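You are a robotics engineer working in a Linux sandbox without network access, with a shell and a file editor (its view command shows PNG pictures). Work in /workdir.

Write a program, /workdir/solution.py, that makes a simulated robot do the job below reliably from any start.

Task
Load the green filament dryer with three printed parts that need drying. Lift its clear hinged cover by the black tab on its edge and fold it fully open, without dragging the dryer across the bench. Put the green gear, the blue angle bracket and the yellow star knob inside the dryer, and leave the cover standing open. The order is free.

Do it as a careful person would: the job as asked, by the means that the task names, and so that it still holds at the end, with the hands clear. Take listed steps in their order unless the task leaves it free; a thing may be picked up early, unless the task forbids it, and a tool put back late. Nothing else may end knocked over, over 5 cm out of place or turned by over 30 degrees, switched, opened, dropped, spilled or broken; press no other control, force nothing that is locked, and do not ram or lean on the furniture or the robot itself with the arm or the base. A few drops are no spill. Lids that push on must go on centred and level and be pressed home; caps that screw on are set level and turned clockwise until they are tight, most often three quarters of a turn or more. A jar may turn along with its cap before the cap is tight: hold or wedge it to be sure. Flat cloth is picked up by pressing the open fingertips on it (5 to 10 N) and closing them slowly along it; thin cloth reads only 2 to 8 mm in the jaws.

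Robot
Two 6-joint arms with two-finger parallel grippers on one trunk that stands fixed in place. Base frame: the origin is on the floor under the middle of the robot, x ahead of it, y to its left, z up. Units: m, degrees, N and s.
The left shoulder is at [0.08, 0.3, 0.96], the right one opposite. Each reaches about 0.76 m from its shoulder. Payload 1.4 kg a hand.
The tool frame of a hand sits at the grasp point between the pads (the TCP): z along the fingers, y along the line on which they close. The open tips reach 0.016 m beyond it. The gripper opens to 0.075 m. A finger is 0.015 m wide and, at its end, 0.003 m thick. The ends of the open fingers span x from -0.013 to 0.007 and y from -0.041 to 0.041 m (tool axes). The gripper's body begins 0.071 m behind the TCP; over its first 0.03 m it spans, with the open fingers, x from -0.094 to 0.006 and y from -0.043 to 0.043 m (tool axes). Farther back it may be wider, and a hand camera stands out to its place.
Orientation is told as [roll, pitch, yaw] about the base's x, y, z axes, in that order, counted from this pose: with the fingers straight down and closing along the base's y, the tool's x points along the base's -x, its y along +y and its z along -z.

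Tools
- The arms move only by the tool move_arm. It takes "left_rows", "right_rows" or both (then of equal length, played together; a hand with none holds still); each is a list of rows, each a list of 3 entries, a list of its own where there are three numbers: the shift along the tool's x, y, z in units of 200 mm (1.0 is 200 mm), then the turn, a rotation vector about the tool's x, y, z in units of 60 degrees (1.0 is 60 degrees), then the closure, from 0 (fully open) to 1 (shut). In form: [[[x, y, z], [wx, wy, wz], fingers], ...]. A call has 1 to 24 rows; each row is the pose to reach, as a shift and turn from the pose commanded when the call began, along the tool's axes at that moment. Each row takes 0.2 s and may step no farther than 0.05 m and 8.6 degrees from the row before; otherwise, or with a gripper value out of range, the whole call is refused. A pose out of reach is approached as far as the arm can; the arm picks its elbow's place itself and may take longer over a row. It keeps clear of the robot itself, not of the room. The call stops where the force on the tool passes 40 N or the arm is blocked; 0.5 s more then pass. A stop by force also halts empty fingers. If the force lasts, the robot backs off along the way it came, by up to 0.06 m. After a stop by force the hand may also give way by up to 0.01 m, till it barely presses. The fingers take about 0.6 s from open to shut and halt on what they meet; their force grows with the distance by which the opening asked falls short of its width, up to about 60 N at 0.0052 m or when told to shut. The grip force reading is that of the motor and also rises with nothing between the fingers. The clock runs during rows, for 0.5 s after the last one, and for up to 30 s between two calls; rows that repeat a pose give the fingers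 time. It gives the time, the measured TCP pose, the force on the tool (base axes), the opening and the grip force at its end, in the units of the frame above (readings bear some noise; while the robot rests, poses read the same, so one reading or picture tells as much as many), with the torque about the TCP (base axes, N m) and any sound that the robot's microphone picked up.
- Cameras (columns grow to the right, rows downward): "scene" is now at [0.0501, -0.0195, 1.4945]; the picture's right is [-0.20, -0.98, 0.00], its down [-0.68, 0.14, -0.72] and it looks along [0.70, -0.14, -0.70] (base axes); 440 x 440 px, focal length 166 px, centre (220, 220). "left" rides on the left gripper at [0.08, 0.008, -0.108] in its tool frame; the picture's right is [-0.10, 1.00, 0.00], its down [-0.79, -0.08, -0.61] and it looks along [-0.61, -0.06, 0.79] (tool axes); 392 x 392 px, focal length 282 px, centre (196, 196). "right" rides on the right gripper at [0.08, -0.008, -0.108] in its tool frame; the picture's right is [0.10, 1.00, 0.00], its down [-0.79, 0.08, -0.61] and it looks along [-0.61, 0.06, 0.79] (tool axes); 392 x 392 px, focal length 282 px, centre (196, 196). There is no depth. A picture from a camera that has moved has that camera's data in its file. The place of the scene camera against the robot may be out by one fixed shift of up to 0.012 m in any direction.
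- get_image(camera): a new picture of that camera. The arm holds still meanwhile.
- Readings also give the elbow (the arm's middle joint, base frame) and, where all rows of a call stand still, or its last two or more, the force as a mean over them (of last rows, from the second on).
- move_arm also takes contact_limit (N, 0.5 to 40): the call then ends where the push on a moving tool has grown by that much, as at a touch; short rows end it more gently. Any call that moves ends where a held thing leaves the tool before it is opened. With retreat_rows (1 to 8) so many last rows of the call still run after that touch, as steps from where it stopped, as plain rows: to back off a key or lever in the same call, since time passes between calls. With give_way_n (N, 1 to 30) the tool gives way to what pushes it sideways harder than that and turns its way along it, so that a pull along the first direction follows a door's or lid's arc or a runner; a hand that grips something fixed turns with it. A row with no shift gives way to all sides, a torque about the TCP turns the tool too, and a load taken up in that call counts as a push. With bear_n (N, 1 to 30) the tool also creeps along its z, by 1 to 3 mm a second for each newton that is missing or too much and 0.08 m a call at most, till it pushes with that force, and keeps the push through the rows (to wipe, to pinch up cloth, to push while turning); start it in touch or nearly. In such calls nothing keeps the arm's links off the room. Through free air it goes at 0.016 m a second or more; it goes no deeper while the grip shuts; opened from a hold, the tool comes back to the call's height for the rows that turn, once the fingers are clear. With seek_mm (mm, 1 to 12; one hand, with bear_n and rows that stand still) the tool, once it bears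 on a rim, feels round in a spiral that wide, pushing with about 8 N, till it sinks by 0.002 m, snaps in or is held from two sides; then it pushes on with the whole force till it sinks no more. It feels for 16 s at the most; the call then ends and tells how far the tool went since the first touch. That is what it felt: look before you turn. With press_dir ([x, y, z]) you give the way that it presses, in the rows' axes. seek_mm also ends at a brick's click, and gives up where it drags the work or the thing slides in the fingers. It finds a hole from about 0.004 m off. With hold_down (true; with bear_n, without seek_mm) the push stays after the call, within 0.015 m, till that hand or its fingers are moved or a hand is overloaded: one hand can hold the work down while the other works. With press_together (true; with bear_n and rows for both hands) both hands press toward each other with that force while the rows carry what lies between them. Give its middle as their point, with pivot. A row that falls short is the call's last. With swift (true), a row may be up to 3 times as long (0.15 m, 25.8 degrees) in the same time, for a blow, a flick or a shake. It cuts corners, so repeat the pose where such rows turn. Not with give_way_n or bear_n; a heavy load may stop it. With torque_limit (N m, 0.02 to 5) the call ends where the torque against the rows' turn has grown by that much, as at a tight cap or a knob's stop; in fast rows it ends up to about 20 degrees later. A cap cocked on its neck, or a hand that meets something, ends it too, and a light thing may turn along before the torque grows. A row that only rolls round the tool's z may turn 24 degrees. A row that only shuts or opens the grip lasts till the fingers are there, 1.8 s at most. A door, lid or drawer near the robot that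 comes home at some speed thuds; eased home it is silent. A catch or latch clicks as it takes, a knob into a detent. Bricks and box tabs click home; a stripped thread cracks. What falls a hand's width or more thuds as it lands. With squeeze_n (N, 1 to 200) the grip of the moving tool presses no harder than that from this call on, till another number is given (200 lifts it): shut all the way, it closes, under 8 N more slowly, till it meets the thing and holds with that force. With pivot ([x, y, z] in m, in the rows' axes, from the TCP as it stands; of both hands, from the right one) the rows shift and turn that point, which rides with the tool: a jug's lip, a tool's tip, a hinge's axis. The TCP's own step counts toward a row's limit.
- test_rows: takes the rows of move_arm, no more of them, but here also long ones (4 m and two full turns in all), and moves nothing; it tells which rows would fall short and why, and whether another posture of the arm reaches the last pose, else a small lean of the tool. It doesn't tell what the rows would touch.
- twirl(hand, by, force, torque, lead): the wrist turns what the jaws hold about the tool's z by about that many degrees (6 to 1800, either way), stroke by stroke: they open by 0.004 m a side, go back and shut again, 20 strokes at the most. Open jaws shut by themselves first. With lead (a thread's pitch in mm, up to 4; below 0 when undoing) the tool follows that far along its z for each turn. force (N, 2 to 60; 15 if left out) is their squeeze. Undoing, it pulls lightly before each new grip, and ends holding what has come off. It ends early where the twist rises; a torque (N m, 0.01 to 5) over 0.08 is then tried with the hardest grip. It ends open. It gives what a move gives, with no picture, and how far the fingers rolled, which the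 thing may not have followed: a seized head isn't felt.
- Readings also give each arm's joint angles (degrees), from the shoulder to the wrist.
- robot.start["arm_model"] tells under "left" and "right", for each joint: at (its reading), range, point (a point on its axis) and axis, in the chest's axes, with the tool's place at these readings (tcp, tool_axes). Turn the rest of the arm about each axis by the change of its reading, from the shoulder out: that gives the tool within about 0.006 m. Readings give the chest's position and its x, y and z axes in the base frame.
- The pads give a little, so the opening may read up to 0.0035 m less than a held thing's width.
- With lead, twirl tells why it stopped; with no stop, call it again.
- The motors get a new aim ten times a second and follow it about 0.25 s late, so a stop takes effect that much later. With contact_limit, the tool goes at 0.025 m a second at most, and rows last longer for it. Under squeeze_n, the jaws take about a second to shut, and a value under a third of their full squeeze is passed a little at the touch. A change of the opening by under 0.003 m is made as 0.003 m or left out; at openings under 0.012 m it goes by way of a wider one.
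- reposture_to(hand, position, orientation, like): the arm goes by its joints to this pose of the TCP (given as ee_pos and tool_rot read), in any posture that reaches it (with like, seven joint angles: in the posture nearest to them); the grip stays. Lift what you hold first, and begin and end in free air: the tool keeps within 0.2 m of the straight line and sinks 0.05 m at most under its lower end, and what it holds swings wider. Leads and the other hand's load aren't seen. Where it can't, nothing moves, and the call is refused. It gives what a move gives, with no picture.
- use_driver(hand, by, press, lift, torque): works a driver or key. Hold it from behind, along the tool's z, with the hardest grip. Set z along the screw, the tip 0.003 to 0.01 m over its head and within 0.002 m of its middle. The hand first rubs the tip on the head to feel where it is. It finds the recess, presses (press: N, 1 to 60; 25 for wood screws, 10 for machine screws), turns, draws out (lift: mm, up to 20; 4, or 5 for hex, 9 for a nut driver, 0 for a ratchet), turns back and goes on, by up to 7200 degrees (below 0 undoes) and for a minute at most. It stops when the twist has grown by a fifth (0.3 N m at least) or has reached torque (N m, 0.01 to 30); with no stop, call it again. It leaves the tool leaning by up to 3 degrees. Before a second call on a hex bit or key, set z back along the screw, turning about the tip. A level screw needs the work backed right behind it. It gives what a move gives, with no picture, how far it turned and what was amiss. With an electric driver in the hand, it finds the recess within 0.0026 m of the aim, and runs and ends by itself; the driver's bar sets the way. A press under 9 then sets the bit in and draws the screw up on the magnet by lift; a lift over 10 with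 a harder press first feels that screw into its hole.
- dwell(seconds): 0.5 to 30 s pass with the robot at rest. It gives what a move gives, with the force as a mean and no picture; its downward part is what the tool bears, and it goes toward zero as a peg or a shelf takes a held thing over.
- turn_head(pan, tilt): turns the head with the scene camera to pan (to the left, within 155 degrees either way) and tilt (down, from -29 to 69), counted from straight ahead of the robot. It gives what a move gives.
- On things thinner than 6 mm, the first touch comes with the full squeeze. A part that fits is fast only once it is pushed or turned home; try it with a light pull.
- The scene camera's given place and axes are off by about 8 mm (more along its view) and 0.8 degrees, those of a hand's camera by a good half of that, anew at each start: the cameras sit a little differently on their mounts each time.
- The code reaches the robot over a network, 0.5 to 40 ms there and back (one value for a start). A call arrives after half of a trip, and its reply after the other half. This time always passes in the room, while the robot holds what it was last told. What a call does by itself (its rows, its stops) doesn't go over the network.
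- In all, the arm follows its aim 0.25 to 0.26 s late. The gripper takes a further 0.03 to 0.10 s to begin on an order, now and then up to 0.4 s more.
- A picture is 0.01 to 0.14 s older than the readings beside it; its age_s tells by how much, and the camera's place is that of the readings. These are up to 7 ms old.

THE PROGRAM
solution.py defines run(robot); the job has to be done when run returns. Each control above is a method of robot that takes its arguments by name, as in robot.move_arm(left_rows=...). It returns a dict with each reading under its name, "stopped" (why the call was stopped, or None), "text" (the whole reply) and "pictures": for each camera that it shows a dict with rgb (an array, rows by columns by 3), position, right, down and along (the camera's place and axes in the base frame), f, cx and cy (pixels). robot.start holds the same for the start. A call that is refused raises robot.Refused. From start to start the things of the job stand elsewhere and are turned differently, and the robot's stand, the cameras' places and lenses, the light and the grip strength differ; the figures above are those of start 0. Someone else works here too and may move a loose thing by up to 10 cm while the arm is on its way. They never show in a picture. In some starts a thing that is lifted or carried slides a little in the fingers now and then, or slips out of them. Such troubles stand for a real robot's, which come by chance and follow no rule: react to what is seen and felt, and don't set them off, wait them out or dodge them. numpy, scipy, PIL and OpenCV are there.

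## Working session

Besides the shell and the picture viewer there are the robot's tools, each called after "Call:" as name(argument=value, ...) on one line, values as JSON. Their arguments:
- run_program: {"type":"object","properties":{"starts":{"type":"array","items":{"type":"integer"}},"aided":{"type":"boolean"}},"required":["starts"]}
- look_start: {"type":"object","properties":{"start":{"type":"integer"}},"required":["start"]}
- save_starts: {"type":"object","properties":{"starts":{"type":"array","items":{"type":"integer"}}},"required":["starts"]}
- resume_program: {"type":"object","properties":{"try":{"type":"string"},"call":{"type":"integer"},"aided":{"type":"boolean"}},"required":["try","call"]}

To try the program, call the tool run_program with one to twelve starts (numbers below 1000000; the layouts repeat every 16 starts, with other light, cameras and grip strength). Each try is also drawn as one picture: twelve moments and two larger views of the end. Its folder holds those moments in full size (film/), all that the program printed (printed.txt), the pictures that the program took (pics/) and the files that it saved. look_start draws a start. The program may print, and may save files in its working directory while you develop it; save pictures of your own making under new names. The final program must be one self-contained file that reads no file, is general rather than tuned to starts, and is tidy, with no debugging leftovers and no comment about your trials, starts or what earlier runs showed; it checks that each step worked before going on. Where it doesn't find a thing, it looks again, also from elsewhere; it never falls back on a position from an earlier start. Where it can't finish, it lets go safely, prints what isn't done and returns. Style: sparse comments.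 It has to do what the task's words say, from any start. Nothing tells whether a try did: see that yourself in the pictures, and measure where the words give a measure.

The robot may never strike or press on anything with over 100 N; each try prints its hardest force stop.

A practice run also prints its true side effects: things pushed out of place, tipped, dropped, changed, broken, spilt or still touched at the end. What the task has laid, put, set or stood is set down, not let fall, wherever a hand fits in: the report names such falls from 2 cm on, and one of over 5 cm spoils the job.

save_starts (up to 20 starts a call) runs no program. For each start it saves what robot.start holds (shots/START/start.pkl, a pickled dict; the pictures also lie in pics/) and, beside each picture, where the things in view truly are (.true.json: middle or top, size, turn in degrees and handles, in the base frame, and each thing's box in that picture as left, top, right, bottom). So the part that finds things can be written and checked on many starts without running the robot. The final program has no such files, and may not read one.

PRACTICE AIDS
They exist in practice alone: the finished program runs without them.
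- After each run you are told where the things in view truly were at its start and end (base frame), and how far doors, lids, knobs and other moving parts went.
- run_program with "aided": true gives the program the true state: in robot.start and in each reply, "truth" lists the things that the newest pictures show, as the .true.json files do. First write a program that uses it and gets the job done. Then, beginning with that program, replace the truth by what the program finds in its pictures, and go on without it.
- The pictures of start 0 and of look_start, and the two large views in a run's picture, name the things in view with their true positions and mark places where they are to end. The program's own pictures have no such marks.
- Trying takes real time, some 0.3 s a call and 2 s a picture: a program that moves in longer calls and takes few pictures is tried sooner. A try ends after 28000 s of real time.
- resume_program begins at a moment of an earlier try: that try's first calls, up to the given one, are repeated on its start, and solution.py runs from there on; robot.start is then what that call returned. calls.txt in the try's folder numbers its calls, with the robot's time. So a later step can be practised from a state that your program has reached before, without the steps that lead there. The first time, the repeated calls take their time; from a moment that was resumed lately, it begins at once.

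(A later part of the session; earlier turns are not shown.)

Call:
run_program(starts=[1000,1001,1002,1003,1004,1005,1006,1007,1008,1009,1010,1011])

```text
start 1000: the program ran to its end; ended at 185 s after 105 calls; force stops 0; side effects: none; picture: runs/038_start1000/film.png
truly, at the start (base frame, m): filament dryer lid middle [0.57, 0.0, 0.955], turned to -0.0 degrees (shut 0.0, open 98.0); plastic gear middle [0.452, -0.207, 0.858], turned 10.0 degrees; filament dryer well top [0.575, 0.0, 0.88], turned -90.0 degrees; plastic bracket middle [0.371, 0.19, 0.868], turned 156.0 degrees; yellow knob middle [0.604, 0.176, 0.867], turned -48.0 degrees; filament dryer middle [0.553, 0.0, 0.885], turned -90.0 degrees; plywood blank middle [0.404, -0.31, 0.853], turned -91.0 degrees; plywood blank middle [0.404, -0.422, 0.853], turned -87.0 degrees; filament spool middle [0.469, 0.405, 0.882], turned 157.0 degrees; laser engraver switch middle [0.478, -0.23, 0.905], turned to -7.0 degrees (shut -7.0, open 7.0); filament dryer switch middle [0.394, 0.09, 0.882], turned to -7.0 degrees (shut -7.0, open 7.0); filament dryer heat dial middle [0.391, -0.084, 0.878], turned to 0.0 degrees (shut 0.0, open 120.0); plywood blank middle [0.404, -0.534, 0.853], turned -93.0 degrees; laser engraver lid middle [0.707, -0.41, 0.987], turned to 0.0 degrees (shut 0.0, open 88.0)
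truly, at the end (base frame, m): filament dryer lid middle [0.759, 0.0, 1.051], turned to 98.0 degrees (shut 0.0, open 98.0); plastic gear middle [0.518, -0.065, 0.888], turned 6.0 degrees; filament dryer well top [0.575, 0.0, 0.88], turned -90.0 degrees; plastic bracket middle [0.579, 0.045, 0.898], turned 157.0 degrees; yellow knob middle [0.515, -0.007, 0.897], turned -44.0 degrees; filament dryer middle [0.553, 0.0, 0.885], turned -90.0 degrees; plywood blank middle [0.404, -0.534, 0.853], turned -93.0 degrees; filament spool middle [0.469, 0.405, 0.882], turned 157.0 degrees; plywood blank middle [0.404, -0.422, 0.853], turned -87.0 degrees; laser engraver stop key middle [0.481, -0.52, 0.905], slid to -0.0 (shut 0.0, open 0.002); laser engraver start key middle [0.481, -0.47, 0.905], slid to -0.0 (shut 0.0, open 0.002); plywood blank middle [0.404, -0.31, 0.853], turned -91.0 degrees; filament printer switch middle [0.573, 0.715, 0.874], turned to -7.0 degrees (shut -7.0, open 7.0); laser engraver switch middle [0.478, -0.23, 0.905], turned to -7.0 degrees (shut -7.0, open 7.0)
truly, parts that move: filament dryer lid turns from 0 (shut) to 98 (open) degrees: -0 at the start, -0 to 98 on the way, 98 at the end; laser engraver switch turns from -7 (shut) to 7 (open) degrees: -7 at the start, -7 to -7 on the way, -7 at the end; filament dryer switch turns from -7 (shut) to 7 (open) degrees: -7 at the start, -7 to -7 on the way, -7 at the end; filament dryer heat dial turns from 0 (shut) to 120 (open) degrees: 0 at the start, 0 to 0 on the way, 0 at the end; laser engraver lid turns from 0 (shut) to 88 (open) degrees: 0 at the start, 0 to 0 on the way, 0 at the end; filament printer switch turns from -7 (shut) to 7 (open) degrees: -7 at the start, -7 to -7 on the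 way, -7 at the end; filament printer bed slides from -85 (shut) to 15 (open) mm: 0 at the start, 0 to 0 on the way, 0 at the end; filament printer print head slides from -90 (shut) to 90 (open) mm: 0 at the start, 0 to 0 on the way, 0 at the end

start 1001: the program ran to its end; ended at 185 s after 104 calls; force stops 0; side effects: none; picture: runs/038_start1001/film.png
truly, at the start (base frame, m): filament dryer lid middle [0.57, 0.05, 0.955], turned to -0.0 degrees (shut 0.0, open 98.0); plastic gear middle [0.366, -0.137, 0.858], turned -89.0 degrees; filament dryer well top [0.575, 0.05, 0.88], turned -90.0 degrees; plastic bracket middle [0.432, 0.279, 0.868], turned -22.0 degrees; yellow knob middle [0.417, 0.217, 0.867], turned 128.0 degrees; filament dryer middle [0.553, 0.05, 0.885], turned -90.0 degrees; plywood blank middle [0.404, -0.26, 0.853], turned -91.0 degrees; plywood blank middle [0.404, -0.372, 0.853], turned -87.0 degrees; filament spool middle [0.469, 0.455, 0.882], turned 157.0 degrees; plywood blank middle [0.404, -0.484, 0.853], turned -93.0 degrees; laser engraver start key middle [0.481, -0.42, 0.905], slid to -0.0 (shut 0.0, open 0.002); filament dryer heat dial middle [0.391, -0.034, 0.878], turned to 0.0 degrees (shut 0.0, open 120.0); laser engraver lid middle [0.707, -0.36, 0.987], turned to 0.0 degrees (shut 0.0, open 88.0); filament printer bed middle [0.679, 0.63, 0.928], slid to 0.0 (shut -0.085, open 0.015)
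truly, at the end (base frame, m): filament dryer lid middle [0.759, 0.05, 1.051], turned to 98.0 degrees (shut 0.0, open 98.0); plastic gear middle [0.518, -0.013, 0.888], turned -110.0 degrees; filament dryer well top [0.575, 0.05, 0.88], turned -90.0 degrees; plastic bracket middle [0.576, 0.065, 0.898], turned -49.0 degrees; yellow knob middle [0.511, 0.048, 0.897], turned 124.0 degrees; filament dryer middle [0.553, 0.05, 0.885], turned -90.0 degrees; plywood blank middle [0.404, -0.484, 0.853], turned -93.0 degrees; filament spool middle [0.469, 0.455, 0.882], turned 157.0 degrees; plywood blank middle [0.404, -0.372, 0.853], turned -87.0 degrees; laser engraver stop key middle [0.481, -0.47, 0.905], slid to -0.0 (shut 0.0, open 0.002); laser engraver start key middle [0.481, -0.42, 0.905], slid to -0.0 (shut 0.0, open 0.002); plywood blank middle [0.404, -0.26, 0.853], turned -91.0 degrees
truly, parts that move: filament dryer lid turns from 0 (shut) to 98 (open) degrees: -0 at the start, -0 to 98 on the way, 98 at the end; laser engraver start key slides from 0 (shut) to 2 (open) mm: -0 at the start, -0 to -0 on the way, -0 at the end; filament dryer heat dial turns from 0 (shut) to 120 (open) degrees: 0 at the start, 0 to 0 on the way, 0 at the end; laser engraver lid turns from 0 (shut) to 88 (open) degrees: 0 at the start, 0 to 0 on the way, 0 at the end; filament printer bed slides from -85 (shut) to 15 (open) mm: 0 at the start, 0 to 0 on the way, 0 at the end; laser engraver switch turns from -7 (shut) to 7 (open) degrees: -7 at the start, -7 to -7 on the way, -7 at the end; laser engraver stop key slides from 0 (shut) to 2 (open) mm: -0 at the start, -0 to -0 on the way, -0 at the end; filament dryer switch turns from -7 (shut) to 7 (open) degrees: -7 at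 the start, -7 to -7 on the way, -7 at the end

start 1002: the program ran to its end; ended at 218 s after 124 calls; force stops 0; side effects: none; picture: runs/038_start1002/film.png
truly, at the start (base frame, m): filament dryer lid middle [0.57, 0.0, 0.955], turned to -0.0 degrees (shut 0.0, open 98.0); plastic gear middle [0.42, -0.18, 0.858], turned -28.0 degrees; filament dryer well top [0.575, 0.0, 0.88], turned -90.0 degrees; plastic bracket middle [0.354, 0.086, 0.868], turned -37.0 degrees; yellow knob middle [0.517, 0.213, 0.867], turned -119.0 degrees; filament dryer middle [0.553, 0.0, 0.885], turned -90.0 degrees; plywood blank middle [0.404, -0.31, 0.853], turned -91.0 degrees; plywood blank middle [0.404, -0.422, 0.853], turned -87.0 degrees; laser engraver switch middle [0.478, -0.23, 0.905], turned to -7.0 degrees (shut -7.0, open 7.0); filament spool middle [0.469, 0.405, 0.882], turned 157.0 degrees; filament dryer switch middle [0.394, 0.09, 0.882], turned to -7.0 degrees (shut -7.0, open 7.0); filament dryer heat dial middle [0.391, -0.084, 0.878], turned to 0.0 degrees (shut 0.0, open 120.0); plywood blank middle [0.404, -0.534, 0.853], turned -93.0 degrees; laser engraver lid middle [0.707, -0.41, 0.987], turned to 0.0 degrees (shut 0.0, open 88.0)
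truly, at the end (base frame, m): filament dryer lid middle [0.759, 0.0, 1.051], turned to 98.0 degrees (shut 0.0, open 98.0); plastic gear middle [0.52, -0.066, 0.888], turned -103.0 degrees; filament dryer well top [0.575, 0.0, 0.88], turned -90.0 degrees; plastic bracket middle [0.523, 0.002, 0.898], turned -8.0 degrees; yellow knob middle [0.519, 0.064, 0.897], turned -133.0 degrees; filament dryer middle [0.553, 0.0, 0.885], turned -90.0 degrees; plywood blank middle [0.404, -0.534, 0.853], turned -93.0 degrees; plywood blank middle [0.404, -0.422, 0.853], turned -87.0 degrees; laser engraver stop key middle [0.481, -0.52, 0.905], slid to -0.0 (shut 0.0, open 0.002); laser engraver start key middle [0.481, -0.47, 0.905], slid to -0.0 (shut 0.0, open 0.002); filament spool middle [0.469, 0.405, 0.882], turned 157.0 degrees; plywood blank middle [0.404, -0.31, 0.853], turned -91.0 degrees; laser engraver switch middle [0.478, -0.23, 0.905], turned to -7.0 degrees (shut -7.0, open 7.0)
truly, parts that move: filament dryer lid turns from 0 (shut) to 98 (open) degrees: -0 at the start, -0 to 98 on the way, 98 at the end; laser engraver switch turns from -7 (shut) to 7 (open) degrees: -7 at the start, -7 to -7 on the way, -7 at the end; filament dryer switch turns from -7 (shut) to 7 (open) degrees: -7 at the start, -7 to -7 on the way, -7 at the end; filament dryer heat dial turns from 0 (shut) to 120 (open) degrees: 0 at the start, 0 to 0 on the way, 0 at the end; laser engraver lid turns from 0 (shut) to 88 (open) degrees: 0 at the start, 0 to 0 on the way, 0 at the end; laser engraver stop key slides from 0 (shut) to 2 (open) mm: -0 at the start, -0 to -0 on the way, -0 at the end; laser engraver start key slides from 0 (shut) to 2 (open) mm: -0 at the start, -0 to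 -0 on the way, -0 at the end; filament printer bed slides from -85 (shut) to 15 (open) mm: 0 at the start, 0 to 0 on the way, 0 at the end

start 1003: the program ran to its end; ended at 206 s after 114 calls; force stops 0; side effects: none; picture: runs/038_start1003/film.png
truly, at the start (base frame, m): filament dryer lid middle [0.57, -0.05, 0.955], turned to -0.0 degrees (shut 0.0, open 98.0); plastic gear middle [0.355, -0.25, 0.858], turned -81.0 degrees; filament dryer well top [0.575, -0.05, 0.88], turned -90.0 degrees; plastic bracket middle [0.358, 0.162, 0.868], turned 112.0 degrees; yellow knob middle [0.481, 0.113, 0.867], turned 57.0 degrees; filament dryer middle [0.553, -0.05, 0.885], turned -90.0 degrees; plywood blank middle [0.404, -0.36, 0.853], turned -91.0 degrees; filament spool middle [0.469, 0.355, 0.882], turned 157.0 degrees; laser engraver switch middle [0.478, -0.28, 0.905], turned to -7.0 degrees (shut -7.0, open 7.0); filament dryer heat dial middle [0.391, -0.134, 0.878], turned to 0.0 degrees (shut 0.0, open 120.0); plywood blank middle [0.404, -0.472, 0.853], turned -87.0 degrees; filament dryer switch middle [0.394, 0.04, 0.882], turned to -7.0 degrees (shut -7.0, open 7.0); plywood blank middle [0.404, -0.584, 0.853], turned -93.0 degrees; filament printer bed middle [0.679, 0.53, 0.928], slid to 0.0 (shut -0.085, open 0.015); laser engraver lid middle [0.707, -0.46, 0.987], turned to 0.0 degrees (shut 0.0, open 88.0)
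truly, at the end (base frame, m): filament dryer lid middle [0.759, -0.05, 1.051], turned to 98.0 degrees (shut 0.0, open 98.0); plastic gear middle [0.519, -0.117, 0.888], turned -93.0 degrees; filament dryer well top [0.575, -0.05, 0.88], turned -90.0 degrees; plastic bracket middle [0.514, 0.012, 0.898], turned 150.0 degrees; yellow knob middle [0.515, -0.051, 0.897], turned 69.0 degrees; filament dryer middle [0.553, -0.05, 0.885], turned -90.0 degrees; plywood blank middle [0.404, -0.472, 0.853], turned -87.0 degrees; plywood blank middle [0.404, -0.584, 0.853], turned -93.0 degrees; laser engraver start key middle [0.481, -0.52, 0.905], slid to -0.0 (shut 0.0, open 0.002); laser engraver stop key middle [0.481, -0.57, 0.905], slid to -0.0 (shut 0.0, open 0.002); plywood blank middle [0.404, -0.36, 0.853], turned -91.0 degrees; filament spool middle [0.469, 0.355, 0.882], turned 157.0 degrees; laser engraver switch middle [0.478, -0.28, 0.905], turned to -7.0 degrees (shut -7.0, open 7.0); filament printer switch middle [0.573, 0.665, 0.874], turned to -7.0 degrees (shut -7.0, open 7.0)
truly, parts that move: filament dryer lid turns from 0 (shut) to 98 (open) degrees: -0 at the start, -0 to 98 on the way, 98 at the end; laser engraver switch turns from -7 (shut) to 7 (open) degrees: -7 at the start, -7 to -7 on the way, -7 at the end; filament dryer heat dial turns from 0 (shut) to 120 (open) degrees: 0 at the start, 0 to 0 on the way, 0 at the end; filament dryer switch turns from -7 (shut) to 7 (open) degrees: -7 at the start, -7 to -7 on the way, -7 at the end; filament printer bed slides from -85 (shut) to 15 (open) mm: 0 at the start, 0 to 0 on the way, 0 at the end; laser engraver lid turns from 0 (shut) to 88 (open) degrees: 0 at the start, 0 to 0 on the way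, 0 at the end; laser engraver start key slides from 0 (shut) to 2 (open) mm: -0 at the start, -0 to -0 on the way, -0 at the end; laser engraver stop key slides from 0 (shut) to 2 (open) mm: -0 at the start, -0 to -0 on the way, -0 at the end

start 1004: the program ran to its end; ended at 198 s after 108 calls; force stops 0; side effects: none; picture: runs/038_start1004/film.png
truly, at the start (base frame, m): filament dryer lid middle [0.542, 0.007, 0.955], turned to -0.0 degrees (shut 0.0, open 98.0); plastic gear middle [0.434, -0.194, 0.858], turned 88.0 degrees; filament dryer well top [0.547, 0.007, 0.88], turned -86.0 degrees; plastic bracket middle [0.407, 0.22, 0.868], turned 39.0 degrees; yellow knob middle [0.506, 0.177, 0.867], turned 88.0 degrees; filament dryer middle [0.525, 0.006, 0.885], turned -86.0 degrees; plywood blank middle [0.404, -0.31, 0.853], turned -91.0 degrees; plywood blank middle [0.404, -0.422, 0.853], turned -87.0 degrees; filament spool middle [0.469, 0.405, 0.882], turned 157.0 degrees; filament dryer heat dial middle [0.369, -0.089, 0.878], turned to 0.0 degrees (shut 0.0, open 120.0); plywood blank middle [0.404, -0.534, 0.853], turned -93.0 degrees; laser engraver lid middle [0.707, -0.41, 0.987], turned to 0.0 degrees (shut 0.0, open 88.0)
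truly, at the end (base frame, m): filament dryer lid middle [0.73, 0.019, 1.051], turned to 98.0 degrees (shut 0.0, open 98.0); plastic gear middle [0.496, -0.058, 0.888], turned 92.0 degrees; filament dryer well top [0.547, 0.007, 0.88], turned -86.0 degrees; plastic bracket middle [0.486, 0.073, 0.898], turned -54.0 degrees; yellow knob middle [0.496, 0.005, 0.897], turned 57.0 degrees; filament dryer middle [0.525, 0.006, 0.885], turned -86.0 degrees; plywood blank middle [0.404, -0.534, 0.853], turned -93.0 degrees; plywood blank middle [0.404, -0.422, 0.853], turned -87.0 degrees; laser engraver stop key middle [0.481, -0.52, 0.905], slid to -0.0 (shut 0.0, open 0.002); laser engraver start key middle [0.481, -0.47, 0.905], slid to -0.0 (shut 0.0, open 0.002); plywood blank middle [0.404, -0.31, 0.853], turned -91.0 degrees; filament spool middle [0.469, 0.405, 0.882], turned 157.0 degrees; laser engraver switch middle [0.478, -0.23, 0.905], turned to -7.0 degrees (shut -7.0, open 7.0)
truly, parts that move: filament dryer lid turns from 0 (shut) to 98 (open) degrees: -0 at the start, -0 to 98 on the way, 98 at the end; filament dryer heat dial turns from 0 (shut) to 120 (open) degrees: 0 at the start, 0 to 0 on the way, 0 at the end; laser engraver lid turns from 0 (shut) to 88 (open) degrees: 0 at the start, 0 to 0 on the way, 0 at the end; laser engraver switch turns from -7 (shut) to 7 (open) degrees: -7 at the start, -7 to -7 on the way, -7 at the end; filament dryer switch turns from -7 (shut) to 7 (open) degrees: -7 at the start, -7 to -7 on the way, -7 at the end; filament printer bed slides from -85 (shut) to 15 (open) mm: 0 at the start, 0 to 0 on the way, 0 at the end; filament printer print head slides from -90 (shut) to 90 (open) mm: 0 at the start, 0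 to 0 on the way, 0 at the end; filament printer gantry slides from -92 (shut) to 50 (open) mm: -0 at the start, -0 to -0 on the way, -0 at the end

start 1005: the program ran to its end; ended at 178 s after 97 calls; force stops 0; side effects: none; picture: runs/038_start1005/film.png
truly, at the start (base frame, m): filament dryer lid middle [0.536, 0.058, 0.955], turned to -0.0 degrees (shut 0.0, open 98.0); plastic gear middle [0.412, -0.152, 0.858], turned 167.0 degrees; filament dryer well top [0.541, 0.059, 0.88], turned -79.0 degrees; plastic bracket middle [0.453, 0.274, 0.868], turned 160.0 degrees; yellow knob middle [0.542, 0.249, 0.867], turned -50.0 degrees; filament dryer middle [0.519, 0.055, 0.885], turned -79.0 degrees; plywood blank middle [0.404, -0.26, 0.853], turned -91.0 degrees; plywood blank middle [0.404, -0.372, 0.853], turned -87.0 degrees; filament spool middle [0.469, 0.455, 0.882], turned 157.0 degrees; plywood blank middle [0.404, -0.484, 0.853], turned -93.0 degrees; laser engraver start key middle [0.481, -0.42, 0.905], slid to -0.0 (shut 0.0, open 0.002); filament dryer heat dial middle [0.375, -0.057, 0.878], turned to 0.0 degrees (shut 0.0, open 120.0); laser engraver lid middle [0.707, -0.36, 0.987], turned to 0.0 degrees (shut 0.0, open 88.0); filament printer bed middle [0.679, 0.63, 0.928], slid to 0.0 (shut -0.085, open 0.015)
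truly, at the end (base frame, m): filament dryer lid middle [0.721, 0.092, 1.051], turned to 98.0 degrees (shut 0.0, open 98.0); plastic gear middle [0.499, -0.015, 0.888], turned 93.0 degrees; filament dryer well top [0.541, 0.059, 0.88], turned -80.0 degrees; plastic bracket middle [0.539, 0.079, 0.898], turned 160.0 degrees; yellow knob middle [0.482, 0.044, 0.897], turned -74.0 degrees; filament dryer middle [0.519, 0.055, 0.885], turned -80.0 degrees; plywood blank middle [0.404, -0.484, 0.853], turned -93.0 degrees; plywood blank middle [0.404, -0.372, 0.853], turned -87.0 degrees; laser engraver stop key middle [0.481, -0.47, 0.905], slid to -0.0 (shut 0.0, open 0.002); filament spool middle [0.469, 0.455, 0.882], turned 157.0 degrees; plywood blank middle [0.404, -0.26, 0.853], turned -91.0 degrees
truly, parts that move: filament dryer lid turns from 0 (shut) to 98 (open) degrees: -0 at the start, -0 to 98 on the way, 98 at the end; laser engraver start key slides from 0 (shut) to 2 (open) mm: -0 at the start, -0 to -0 on the way, -0 at the end; filament dryer heat dial turns from 0 (shut) to 120 (open) degrees: 0 at the start, 0 to 0 on the way, 0 at the end; laser engraver lid turns from 0 (shut) to 88 (open) degrees: 0 at the start, 0 to 0 on the way, 0 at the end; filament printer bed slides from -85 (shut) to 15 (open) mm: 0 at the start, 0 to 0 on the way, 0 at the end; laser engraver switch turns from -7 (shut) to 7 (open) degrees: -7 at the start, -7 to -7 on the way, -7 at the end; filament dryer switch turns from -7 (shut) to 7 (open) degrees: -7 at the start, -7 to -7 on the way, -7 at the end; filament printer print head slides from -90 (shut) to 90 (open) mm: 0 at the start, 0 to 0 on the way, 0 at the end

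start 1006: the program ran to its end; ended at 188 s after 100 calls; force stops 0; side effects: none; picture: runs/038_start1006/film.png
truly, at the start (base frame, m): filament dryer lid middle [0.62, 0.15, 0.955], turned to -0.0 degrees (shut 0.0, open 98.0); plastic gear middle [0.413, -0.043, 0.858], turned -11.0 degrees; filament dryer well top [0.625, 0.15, 0.88], turned -90.0 degrees; plastic bracket middle [0.462, 0.386, 0.868], turned 61.0 degrees; yellow knob middle [0.584, 0.317, 0.867], turned 55.0 degrees; filament dryer middle [0.603, 0.15, 0.885], turned -90.0 degrees; plywood blank middle [0.454, -0.272, 0.853], turned -87.0 degrees; plywood blank middle [0.454, -0.384, 0.853], turned -93.0 degrees; laser engraver start key middle [0.531, -0.32, 0.905], slid to -0.0 (shut 0.0, open 0.002); filament dryer switch middle [0.444, 0.24, 0.882], turned to -7.0 degrees (shut -7.0, open 7.0); plywood blank middle [0.454, -0.16, 0.853], turned -91.0 degrees; laser engraver switch middle [0.528, -0.08, 0.905], turned to -7.0 degrees (shut -7.0, open 7.0); filament dryer heat dial middle [0.441, 0.066, 0.878], turned to 0.0 degrees (shut 0.0, open 120.0); filament spool middle [0.519, 0.555, 0.882], turned 157.0 degrees; laser engraver lid middle [0.757, -0.26, 0.987], turned to 0.0 degrees (shut 0.0, open 88.0)
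truly, at the end (base frame, m): filament dryer lid middle [0.809, 0.15, 1.051], turned to 98.0 degrees (shut 0.0, open 98.0); plastic gear middle [0.569, 0.087, 0.888], turned -36.0 degrees; filament dryer well top [0.625, 0.15, 0.88], turned -90.0 degrees; plastic bracket middle [0.567, 0.215, 0.898], turned 16.0 degrees; yellow knob middle [0.566, 0.15, 0.897], turned 61.0 degrees; filament dryer middle [0.603, 0.15, 0.885], turned -90.0 degrees; plywood blank middle [0.454, -0.384, 0.853], turned -93.0 degrees; filament spool middle [0.519, 0.555, 0.882], turned 157.0 degrees; laser engraver stop key middle [0.531, -0.37, 0.905], slid to -0.0 (shut 0.0, open 0.002); plywood blank middle [0.454, -0.272, 0.853], turned -87.0 degrees; filament dryer switch middle [0.444, 0.24, 0.882], turned to -7.0 degrees (shut -7.0, open 7.0); laser engraver start key middle [0.531, -0.32, 0.905], slid to -0.0 (shut 0.0, open 0.002)
truly, parts that move: filament dryer lid turns from 0 (shut) to 98 (open) degrees: -0 at the start, -0 to 98 on the way, 98 at the end; laser engraver start key slides from 0 (shut) to 2 (open) mm: -0 at the start, -0 to -0 on the way, -0 at the end; filament dryer switch turns from -7 (shut) to 7 (open) degrees: -7 at the start, -7 to -7 on the way, -7 at the end; laser engraver switch turns from -7 (shut) to 7 (open) degrees: -7 at the start, -7 to -7 on the way, -7 at the end; filament dryer heat dial turns from 0 (shut) to 120 (open) degrees: 0 at the start, 0 to 0 on the way, 0 at the end; laser engraver lid turns from 0 (shut) to 88 (open) degrees: 0 at the start, 0 to 0 on the way, 0 at the end; laser engraver stop key slides from 0 (shut) to 2 (open) mm: -0 at the start, -0 to -0 on the way, -0 at the end; filament printer bed slides from -85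 (shut) to 15 (open) mm: 0 at the start, 0 to 0 on the way, 0 at the end

start 1007: the program ran to its end; ended at 188 s after 106 calls; force stops 0; side effects: none; picture: runs/038_start1007/film.png
truly, at the start (base frame, m): filament dryer lid middle [0.57, 0.0, 0.955], turned to -0.0 degrees (shut 0.0, open 98.0); plastic gear middle [0.426, -0.198, 0.858], turned -93.0 degrees; plastic bracket middle [0.508, 0.232, 0.868], turned 151.0 degrees; yellow knob middle [0.507, 0.163, 0.867], turned 135.0 degrees; filament dryer middle [0.553, 0.0, 0.885], turned -90.0 degrees; plywood blank middle [0.404, -0.31, 0.853], turned -91.0 degrees; plywood blank middle [0.404, -0.422, 0.853], turned -87.0 degrees; laser engraver switch middle [0.478, -0.23, 0.905], turned to -7.0 degrees (shut -7.0, open 7.0); filament spool middle [0.469, 0.405, 0.882], turned 157.0 degrees; filament dryer heat dial middle [0.391, -0.084, 0.878], turned to 0.0 degrees (shut 0.0, open 120.0); plywood blank middle [0.404, -0.534, 0.853], turned -93.0 degrees; laser engraver lid middle [0.707, -0.41, 0.987], turned to 0.0 degrees (shut 0.0, open 88.0)
truly, at the end (base frame, m): filament dryer lid middle [0.759, 0.0, 1.051], turned to 98.0 degrees (shut 0.0, open 98.0); plastic gear middle [0.518, 0.001, 0.888], turned -87.0 degrees; filament dryer well top [0.575, 0.0, 0.88], turned -90.0 degrees; plastic bracket middle [0.574, 0.063, 0.898], turned 155.0 degrees; yellow knob middle [0.52, 0.061, 0.897], turned 140.0 degrees; filament dryer middle [0.553, 0.0, 0.885], turned -90.0 degrees; plywood blank middle [0.404, -0.534, 0.853], turned -93.0 degrees; plywood blank middle [0.404, -0.422, 0.853], turned -87.0 degrees; laser engraver stop key middle [0.481, -0.52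, 0.905], slid to -0.0 (shut 0.0, open 0.002); laser engraver start key middle [0.481, -0.47, 0.905], slid to -0.0 (shut 0.0, open 0.002); filament spool middle [0.469, 0.405, 0.882], turned 157.0 degrees; plywood blank middle [0.404, -0.31, 0.853], turned -91.0 degrees; laser engraver switch middle [0.478, -0.23, 0.905], turned to -7.0 degrees (shut -7.0, open 7.0)
truly, parts that move: filament dryer lid turns from 0 (shut) to 98 (open) degrees: -0 at the start, -0 to 98 on the way, 98 at the end; laser engraver switch turns from -7 (shut) to 7 (open) degrees: -7 at the start, -7 to -7 on the way, -7 at the end; filament dryer heat dial turns from 0 (shut) to 120 (open) degrees: 0 at the start, 0 to 0 on the way, 0 at the end; laser engraver lid turns from 0 (shut) to 88 (open) degrees: 0 at the start, 0 to 0 on the way, 0 at the end; laser engraver stop key slides from 0 (shut) to 2 (open) mm: -0 at the start, -0 to -0 on the way, -0 at the end; laser engraver start key slides from 0 (shut) to 2 (open) mm: -0 at the start, -0 to -0 on the way, -0 at the end; filament dryer switch turns from -7 (shut) to 7 (open) degrees: -7 at the start, -7 to -7 on the way, -7 at the end; fume filter switch turns from -7 (shut) to 7 (open) degrees: -7 at the start, -7 to -7 on the way, -7 at the end

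start 1008: the program ran to its end; ended at 188 s after 107 calls; force stops 0; side effects: none; picture: runs/038_start1008/film.png
truly, at the start (base frame, m): filament dryer lid middle [0.57, 0.0, 0.955], turned to -0.0 degrees (shut 0.0, open 98.0); plastic gear middle [0.36, -0.196, 0.858], turned 153.0 degrees; filament dryer well top [0.575, 0.0, 0.88], turned -90.0 degrees; plastic bracket middle [0.495, 0.16, 0.868], turned 10.0 degrees; yellow knob middle [0.559, 0.177, 0.867], turned -5.0 degrees; filament dryer middle [0.553, 0.0, 0.885], turned -90.0 degrees; plywood blank middle [0.404, -0.31, 0.853], turned -91.0 degrees; plywood blank middle [0.404, -0.422, 0.853], turned -87.0 degrees; filament spool middle [0.469, 0.405, 0.882], turned 157.0 degrees; filament dryer heat dial middle [0.391, -0.084, 0.878], turned to 0.0 degrees (shut 0.0, open 120.0); plywood blank middle [0.404, -0.534, 0.853], turned -93.0 degrees; laser engraver lid middle [0.707, -0.41, 0.987], turned to 0.0 degrees (shut 0.0, open 88.0)
truly, at the end (base frame, m): filament dryer lid middle [0.759, 0.0, 1.051], turned to 98.0 degrees (shut 0.0, open 98.0); plastic gear middle [0.518, -0.066, 0.888], turned 135.0 degrees; filament dryer well top [0.575, 0.0, 0.88], turned -90.0 degrees; plastic bracket middle [0.517, 0.062, 0.898], turned -51.0 degrees; yellow knob middle [0.519, -0.005, 0.897], turned -50.0 degrees; filament dryer middle [0.553, 0.0, 0.885], turned -90.0 degrees; plywood blank middle [0.404, -0.534, 0.853], turned -93.0 degrees; plywood blank middle [0.404, -0.422, 0.853], turned -87.0 degrees; laser engraver stop key middle [0.481, -0.52, 0.905], slid to -0.0 (shut 0.0, open 0.002); laser engraver start key middle [0.481, -0.47, 0.905], slid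 to -0.0 (shut 0.0, open 0.002); filament spool middle [0.469, 0.405, 0.882], turned 157.0 degrees; plywood blank middle [0.404, -0.31, 0.853], turned -91.0 degrees; laser engraver switch middle [0.478, -0.23, 0.905], turned to -7.0 degrees (shut -7.0, open 7.0)
truly, parts that move: filament dryer lid turns from 0 (shut) to 98 (open) degrees: -0 at the start, -0 to 98 on the way, 98 at the end; filament dryer heat dial turns from 0 (shut) to 120 (open) degrees: 0 at the start, 0 to 0 on the way, 0 at the end; laser engraver lid turns from 0 (shut) to 88 (open) degrees: 0 at the start, 0 to 0 on the way, 0 at the end; laser engraver switch turns from -7 (shut) to 7 (open) degrees: -7 at the start, -7 to -7 on the way, -7 at the end; filament dryer switch turns from -7 (shut) to 7 (open) degrees: -7 at the start, -7 to -7 on the way, -7 at the end; filament printer bed slides from -85 (shut) to 15 (open) mm: 0 at the start, 0 to 0 on the way, 0 at the end; filament printer print head slides from -90 (shut) to 90 (open) mm: 0 at the start, 0 to 0 on the way, 0 at the end; filament printer gantry slides from -92 (shut) to 50 (open) mm: -0 at the start, -0 to -0 on the way, -0 at the end

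start 1009: the program ran to its end; ended at 189 s after 102 calls; force stops 0; side effects: none; picture: runs/038_start1009/film.png
truly, at the start (base frame, m): filament dryer lid middle [0.57, 0.05, 0.955], turned to -0.0 degrees (shut 0.0, open 98.0); plastic gear middle [0.455, -0.146, 0.858], turned -150.0 degrees; filament dryer well top [0.575, 0.05, 0.88], turned -90.0 degrees; plastic bracket middle [0.497, 0.227, 0.868], turned 94.0 degrees; yellow knob middle [0.596, 0.216, 0.867], turned 33.0 degrees; filament dryer middle [0.553, 0.05, 0.885], turned -90.0 degrees; plywood blank middle [0.404, -0.26, 0.853], turned -91.0 degrees; plywood blank middle [0.404, -0.372, 0.853], turned -87.0 degrees; filament spool middle [0.469, 0.455, 0.882], turned 157.0 degrees; plywood blank middle [0.404, -0.484, 0.853], turned -93.0 degrees; laser engraver start key middle [0.481, -0.42, 0.905], slid to -0.0 (shut 0.0, open 0.002); filament dryer heat dial middle [0.391, -0.034, 0.878], turned to 0.0 degrees (shut 0.0, open 120.0); laser engraver lid middle [0.707, -0.36, 0.987], turned to 0.0 degrees (shut 0.0, open 88.0); filament printer bed middle [0.679, 0.63, 0.928], slid to 0.0 (shut -0.085, open 0.015)
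truly, at the end (base frame, m): filament dryer lid middle [0.759, 0.05, 1.051], turned to 98.0 degrees (shut 0.0, open 98.0); plastic gear middle [0.521, -0.006, 0.888], turned -93.0 degrees; filament dryer well top [0.575, 0.05, 0.88], turned -90.0 degrees; plastic bracket middle [0.519, 0.113, 0.898], turned 158.0 degrees; yellow knob middle [0.515, 0.051, 0.897], turned 25.0 degrees; filament dryer middle [0.553, 0.05, 0.885], turned -90.0 degrees; plywood blank middle [0.404, -0.484, 0.853], turned -93.0 degrees; filament spool middle [0.469, 0.455, 0.882], turned 157.0 degrees; laser engraver stop key middle [0.481, -0.47, 0.905], slid to -0.0 (shut 0.0, open 0.002); plywood blank middle [0.404, -0.372, 0.853], turned -87.0 degrees; laser engraver start key middle [0.481, -0.42, 0.905], slid to -0.0 (shut 0.0, open 0.002); plywood blank middle [0.404, -0.26, 0.853], turned -91.0 degrees
truly, parts that move: filament dryer lid turns from 0 (shut) to 98 (open) degrees: -0 at the start, -0 to 98 on the way, 98 at the end; laser engraver start key slides from 0 (shut) to 2 (open) mm: -0 at the start, -0 to -0 on the way, -0 at the end; filament dryer heat dial turns from 0 (shut) to 120 (open) degrees: 0 at the start, 0 to 0 on the way, 0 at the end; laser engraver lid turns from 0 (shut) to 88 (open) degrees: 0 at the start, 0 to 0 on the way, 0 at the end; filament printer bed slides from -85 (shut) to 15 (open) mm: 0 at the start, 0 to 0 on the way, 0 at the end; laser engraver switch turns from -7 (shut) to 7 (open) degrees: -7 at the start, -7 to -7 on the way, -7 at the end; laser engraver stop key slides from 0 (shut) to 2 (open) mm: -0 at the start, -0 to -0 on the way, -0 at the end; filament dryer switch turns from -7 (shut) to 7 (open) degrees: -7 at the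 start, -7 to -7 on the way, -7 at the end

start 1010: the program ran to its end; ended at 189 s after 102 calls; force stops 0; side effects: none; picture: runs/038_start1010/film.png
truly, at the start (base frame, m): filament dryer lid middle [0.568, -0.023, 0.955], turned to -0.0 degrees (shut 0.0, open 98.0); plastic gear middle [0.418, -0.224, 0.858], turned -13.0 degrees; plastic bracket middle [0.461, 0.177, 0.868], turned -95.0 degrees; yellow knob middle [0.523, 0.217, 0.867], turned 154.0 degrees; filament dryer middle [0.551, -0.023, 0.885], turned -88.0 degrees; plywood blank middle [0.404, -0.31, 0.853], turned -91.0 degrees; plywood blank middle [0.404, -0.422, 0.853], turned -87.0 degrees; filament spool middle [0.469, 0.405, 0.882], turned 157.0 degrees; laser engraver start key middle [0.481, -0.47, 0.905], slid to -0.0 (shut 0.0, open 0.002); filament dryer switch middle [0.39, 0.062, 0.882], turned to -7.0 degrees (shut -7.0, open 7.0); laser engraver lid middle [0.707, -0.41, 0.987], turned to 0.0 degrees (shut 0.0, open 88.0)
truly, at the end (base frame, m): filament dryer lid middle [0.756, -0.017, 1.051], turned to 98.0 degrees (shut 0.0, open 98.0); plastic gear middle [0.518, -0.089, 0.888], turned -13.0 degrees; filament dryer well top [0.573, -0.023, 0.88], turned -88.0 degrees; plastic bracket middle [0.512, 0.039, 0.898], turned -30.0 degrees; yellow knob middle [0.511, -0.023, 0.897], turned 103.0 degrees; filament dryer middle [0.551, -0.023, 0.885], turned -88.0 degrees; plywood blank middle [0.404, -0.534, 0.853], turned -93.0 degrees; plywood blank middle [0.404, -0.422, 0.853], turned -87.0 degrees; laser engraver stop key middle [0.481, -0.52, 0.905], slid to -0.0 (shut 0.0, open 0.002); laser engraver start key middle [0.481,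 -0.47, 0.905], slid to -0.0 (shut 0.0, open 0.002); filament spool middle [0.469, 0.405, 0.882], turned 157.0 degrees; plywood blank middle [0.404, -0.31, 0.853], turned -91.0 degrees; laser engraver switch middle [0.478, -0.23, 0.905], turned to -7.0 degrees (shut -7.0, open 7.0); filament printer switch middle [0.573, 0.715, 0.874], turned to -7.0 degrees (shut -7.0, open 7.0)
truly, parts that move: filament dryer lid turns from 0 (shut) to 98 (open) degrees: -0 at the start, -0 to 98 on the way, 98 at the end; laser engraver start key slides from 0 (shut) to 2 (open) mm: -0 at the start, -0 to -0 on the way, -0 at the end; filament dryer switch turns from -7 (shut) to 7 (open) degrees: -7 at the start, -7 to -7 on the way, -7 at the end; laser engraver lid turns from 0 (shut) to 88 (open) degrees: 0 at the start, 0 to 0 on the way, 0 at the end; laser engraver switch turns from -7 (shut) to 7 (open) degrees: -7 at the start, -7 to -7 on the way, -7 at the end; filament dryer heat dial turns from 0 (shut) to 120 (open) degrees: 0 at the start, 0 to 0 on the way, 0 at the end; filament printer switch turns from -7 (shut) to 7 (open) degrees: -7 at the start, -7 to -7 on the way, -7 at the end; filament printer bed slides from -85 (shut) to 15 (open) mm: 0 at the start, 0 to 0 on the way, 0 at the end

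start 1011: the program ran to its end; ended at 182 s after 103 calls; force stops 0; side effects: none; picture: runs/038_start1011/film.png
truly, at the start (base frame, m): filament dryer lid middle [0.57, -0.05, 0.955], turned to -0.0 degrees (shut 0.0, open 98.0); plastic gear middle [0.431, -0.27, 0.858], turned 26.0 degrees; filament dryer well top [0.575, -0.05, 0.88], turned -90.0 degrees; plastic bracket middle [0.443, 0.12, 0.868], turned -137.0 degrees; yellow knob middle [0.565, 0.122, 0.867], turned -138.0 degrees; filament dryer middle [0.553, -0.05, 0.885], turned -90.0 degrees; plywood blank middle [0.404, -0.36, 0.853], turned -91.0 degrees; filament spool middle [0.469, 0.355, 0.882], turned 157.0 degrees; laser engraver switch middle [0.478, -0.28, 0.905], turned to -7.0 degrees (shut -7.0, open 7.0); filament dryer heat dial middle [0.391, -0.134, 0.878], turned to 0.0 degrees (shut 0.0, open 120.0); plywood blank middle [0.404, -0.472, 0.853], turned -87.0 degrees; filament dryer switch middle [0.394, 0.04, 0.882], turned to -7.0 degrees (shut -7.0, open 7.0); plywood blank middle [0.404, -0.584, 0.853], turned -93.0 degrees; filament printer bed middle [0.679, 0.53, 0.928], slid to 0.0 (shut -0.085, open 0.015); laser engraver lid middle [0.707, -0.46, 0.987], turned to 0.0 degrees (shut 0.0, open 88.0)
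truly, at the end (base frame, m): filament dryer lid middle [0.759, -0.05, 1.051], turned to 98.0 degrees (shut 0.0, open 98.0); plastic gear middle [0.523, -0.114, 0.888], turned 20.0 degrees; filament dryer well top [0.575, -0.05, 0.88], turned -90.0 degrees; plastic bracket middle [0.528, 0.014, 0.898], turned -135.0 degrees; yellow knob middle [0.514, -0.055, 0.897], turned -157.0 degrees; filament dryer middle [0.553, -0.05, 0.885], turned -90.0 degrees; plywood blank middle [0.404, -0.472, 0.853], turned -87.0 degrees; plywood blank middle [0.404, -0.584, 0.853], turned -93.0 degrees; laser engraver start key middle [0.481, -0.52, 0.905], slid to -0.0 (shut 0.0, open 0.002); laser engraver stop key middle [0.481, -0.57, 0.905], slid to -0.0 (shut 0.0, open 0.002); plywood blank middle [0.404, -0.36, 0.853], turned -91.0 degrees; filament spool middle [0.469, 0.355, 0.882], turned 157.0 degrees; laser engraver switch middle [0.478, -0.28, 0.905], turned to -7.0 degrees (shut -7.0, open 7.0)
truly, parts that move: filament dryer lid turns from 0 (shut) to 98 (open) degrees: -0 at the start, -0 to 98 on the way, 98 at the end; laser engraver switch turns from -7 (shut) to 7 (open) degrees: -7 at the start, -7 to -7 on the way, -7 at the end; filament dryer heat dial turns from 0 (shut) to 120 (open) degrees: 0 at the start, 0 to 0 on the way, 0 at the end; filament dryer switch turns from -7 (shut) to 7 (open) degrees: -7 at the start, -7 to -7 on the way, -7 at the end; filament printer bed slides from -85 (shut) to 15 (open) mm: 0 at the start, 0 to 0 on the way, 0 at the end; laser engraver lid turns from 0 (shut) to 88 (open) degrees: 0 at the start, 0 to 0 on the way, 0 at the end; laser engraver start key slides from 0 (shut) to 2 (open) mm: -0 at the start, -0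 to -0 on the way, -0 at the end; laser engraver stop key slides from 0 (shut) to 2 (open) mm: -0 at the start, -0 to -0 on the way, -0 at the end
```

View /workdir/runs/038_start1002/film.png

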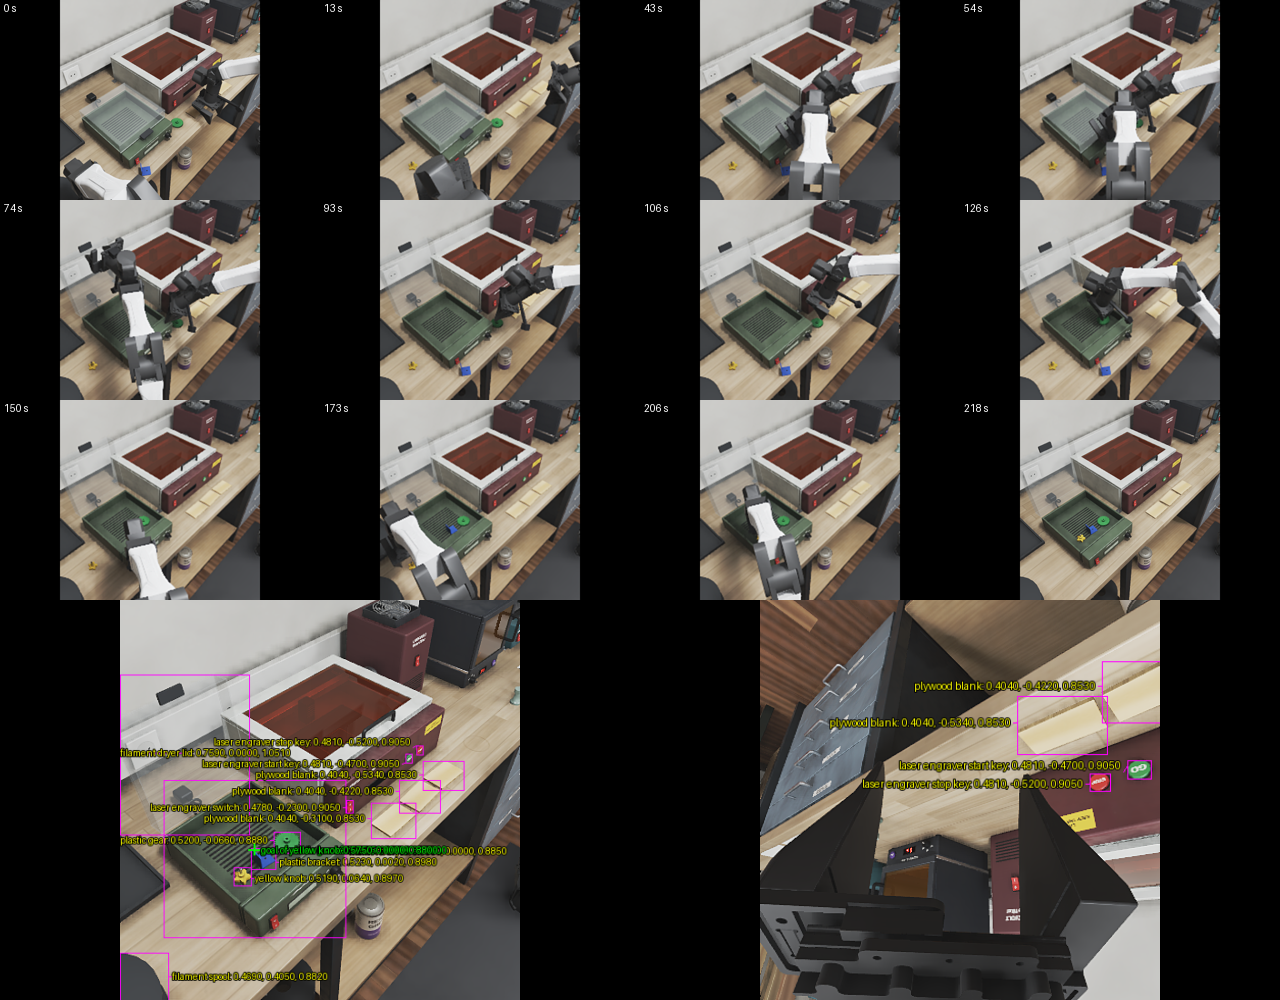

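```bash
cd /workdir; cp solution.py bak/solution_r038.py; cp -r src bak/src_r038; ls runs/038_start1002 runs/038_start1002/film; head -c 1500 runs/038_start1002/calls.txt; cat runs/038_start*/printed.txt | head; grep -il -E "thud|crack|knock" runs/038_start*/calls.txt
```

```text
runs/038_start1002:
calls.txt
film
film.png
pics
printed.txt
solution.py

runs/038_start1002/film:
00_0s.png
01_13s.png
02_43s.png
03_54s.png
04_74s.png
05_93s.png
06_106s.png
07_126s.png
08_150s.png
09_173s.png
10_206s.png
11_218s.png
1 1.2 s move_arm
2 3.8 s move_arm
3 3.8 s get_image
4 4.4 s get_image
5 7.2 s move_arm
6 7.2 s get_image
7 13.1 s move_arm
8 13.1 s get_image
9 13.2 s get_image
10 14.8 s move_arm
11 14.8 s get_image
12 14.9 s get_image
13 17.2 s move_arm
14 29.0 s move_arm
15 29.0 s get_image
16 32.3 s move_arm
17 32.3 s get_image
18 34.5 s move_arm
19 35.4 s move_arm
20 36.1 s move_arm
21 37.3 s move_arm
22 38.4 s move_arm
23 43.4 s move_arm
24 43.4 s get_image
25 45.6 s move_arm
26 45.6 s get_image
27 47.9 s move_arm
28 48.6 s move_arm
29 49.4 s move_arm
30 50.1 s move_arm
31 50.1 s get_image
32 52.0 s move_arm
33 52.7 s move_arm
34 53.4 s move_arm
35 54.1 s move_arm
36 55.9 s move_arm
37 57.2 s move_arm
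38 57.9 s move_arm
39 58.6 s move_arm
40 59.4 s move_arm
41 60.1 s move_arm
42 60.8 s move_arm
43 61.5 s move_arm
44 62.2 s move_arm
45 63.6 s move_arm
46 68.9 s move_arm
47 72.1 s move_arm
48 72.8 s move_arm
49 74.3 s move_arm
50 75.8 s dwell
51 81.2 s move_arm
52 82.2 s move_arm
53 83.5 s move_arm
54 84.8 s move_arm
55 85.7 s move_arm
56 87.3 s move_arm
57 93.1 s move_arm
58 94.8 s move_arm
59 99.6 s move_arm
60 99.6 s get_image
61 106.2 s move_arm
62 106.2 s get_image
63 111.9 s move_arm
64 111.9 s get_image
65 113.2 s move_arm
66 113.9 s move_arm
67 113.9 s get_image
68 115.0 s move_arm
69 115.7 s move_arm
70 115.8 s get_image
71 118.2 s move_arm
72 124.0 s move_arm
73 126.0 s move_arm
74 126.7 s move_arm
75 128.2 s move_arm
76 129.3 s move_arm
77 130.8 s move_arm
78 133.0 s move_arm
7
```

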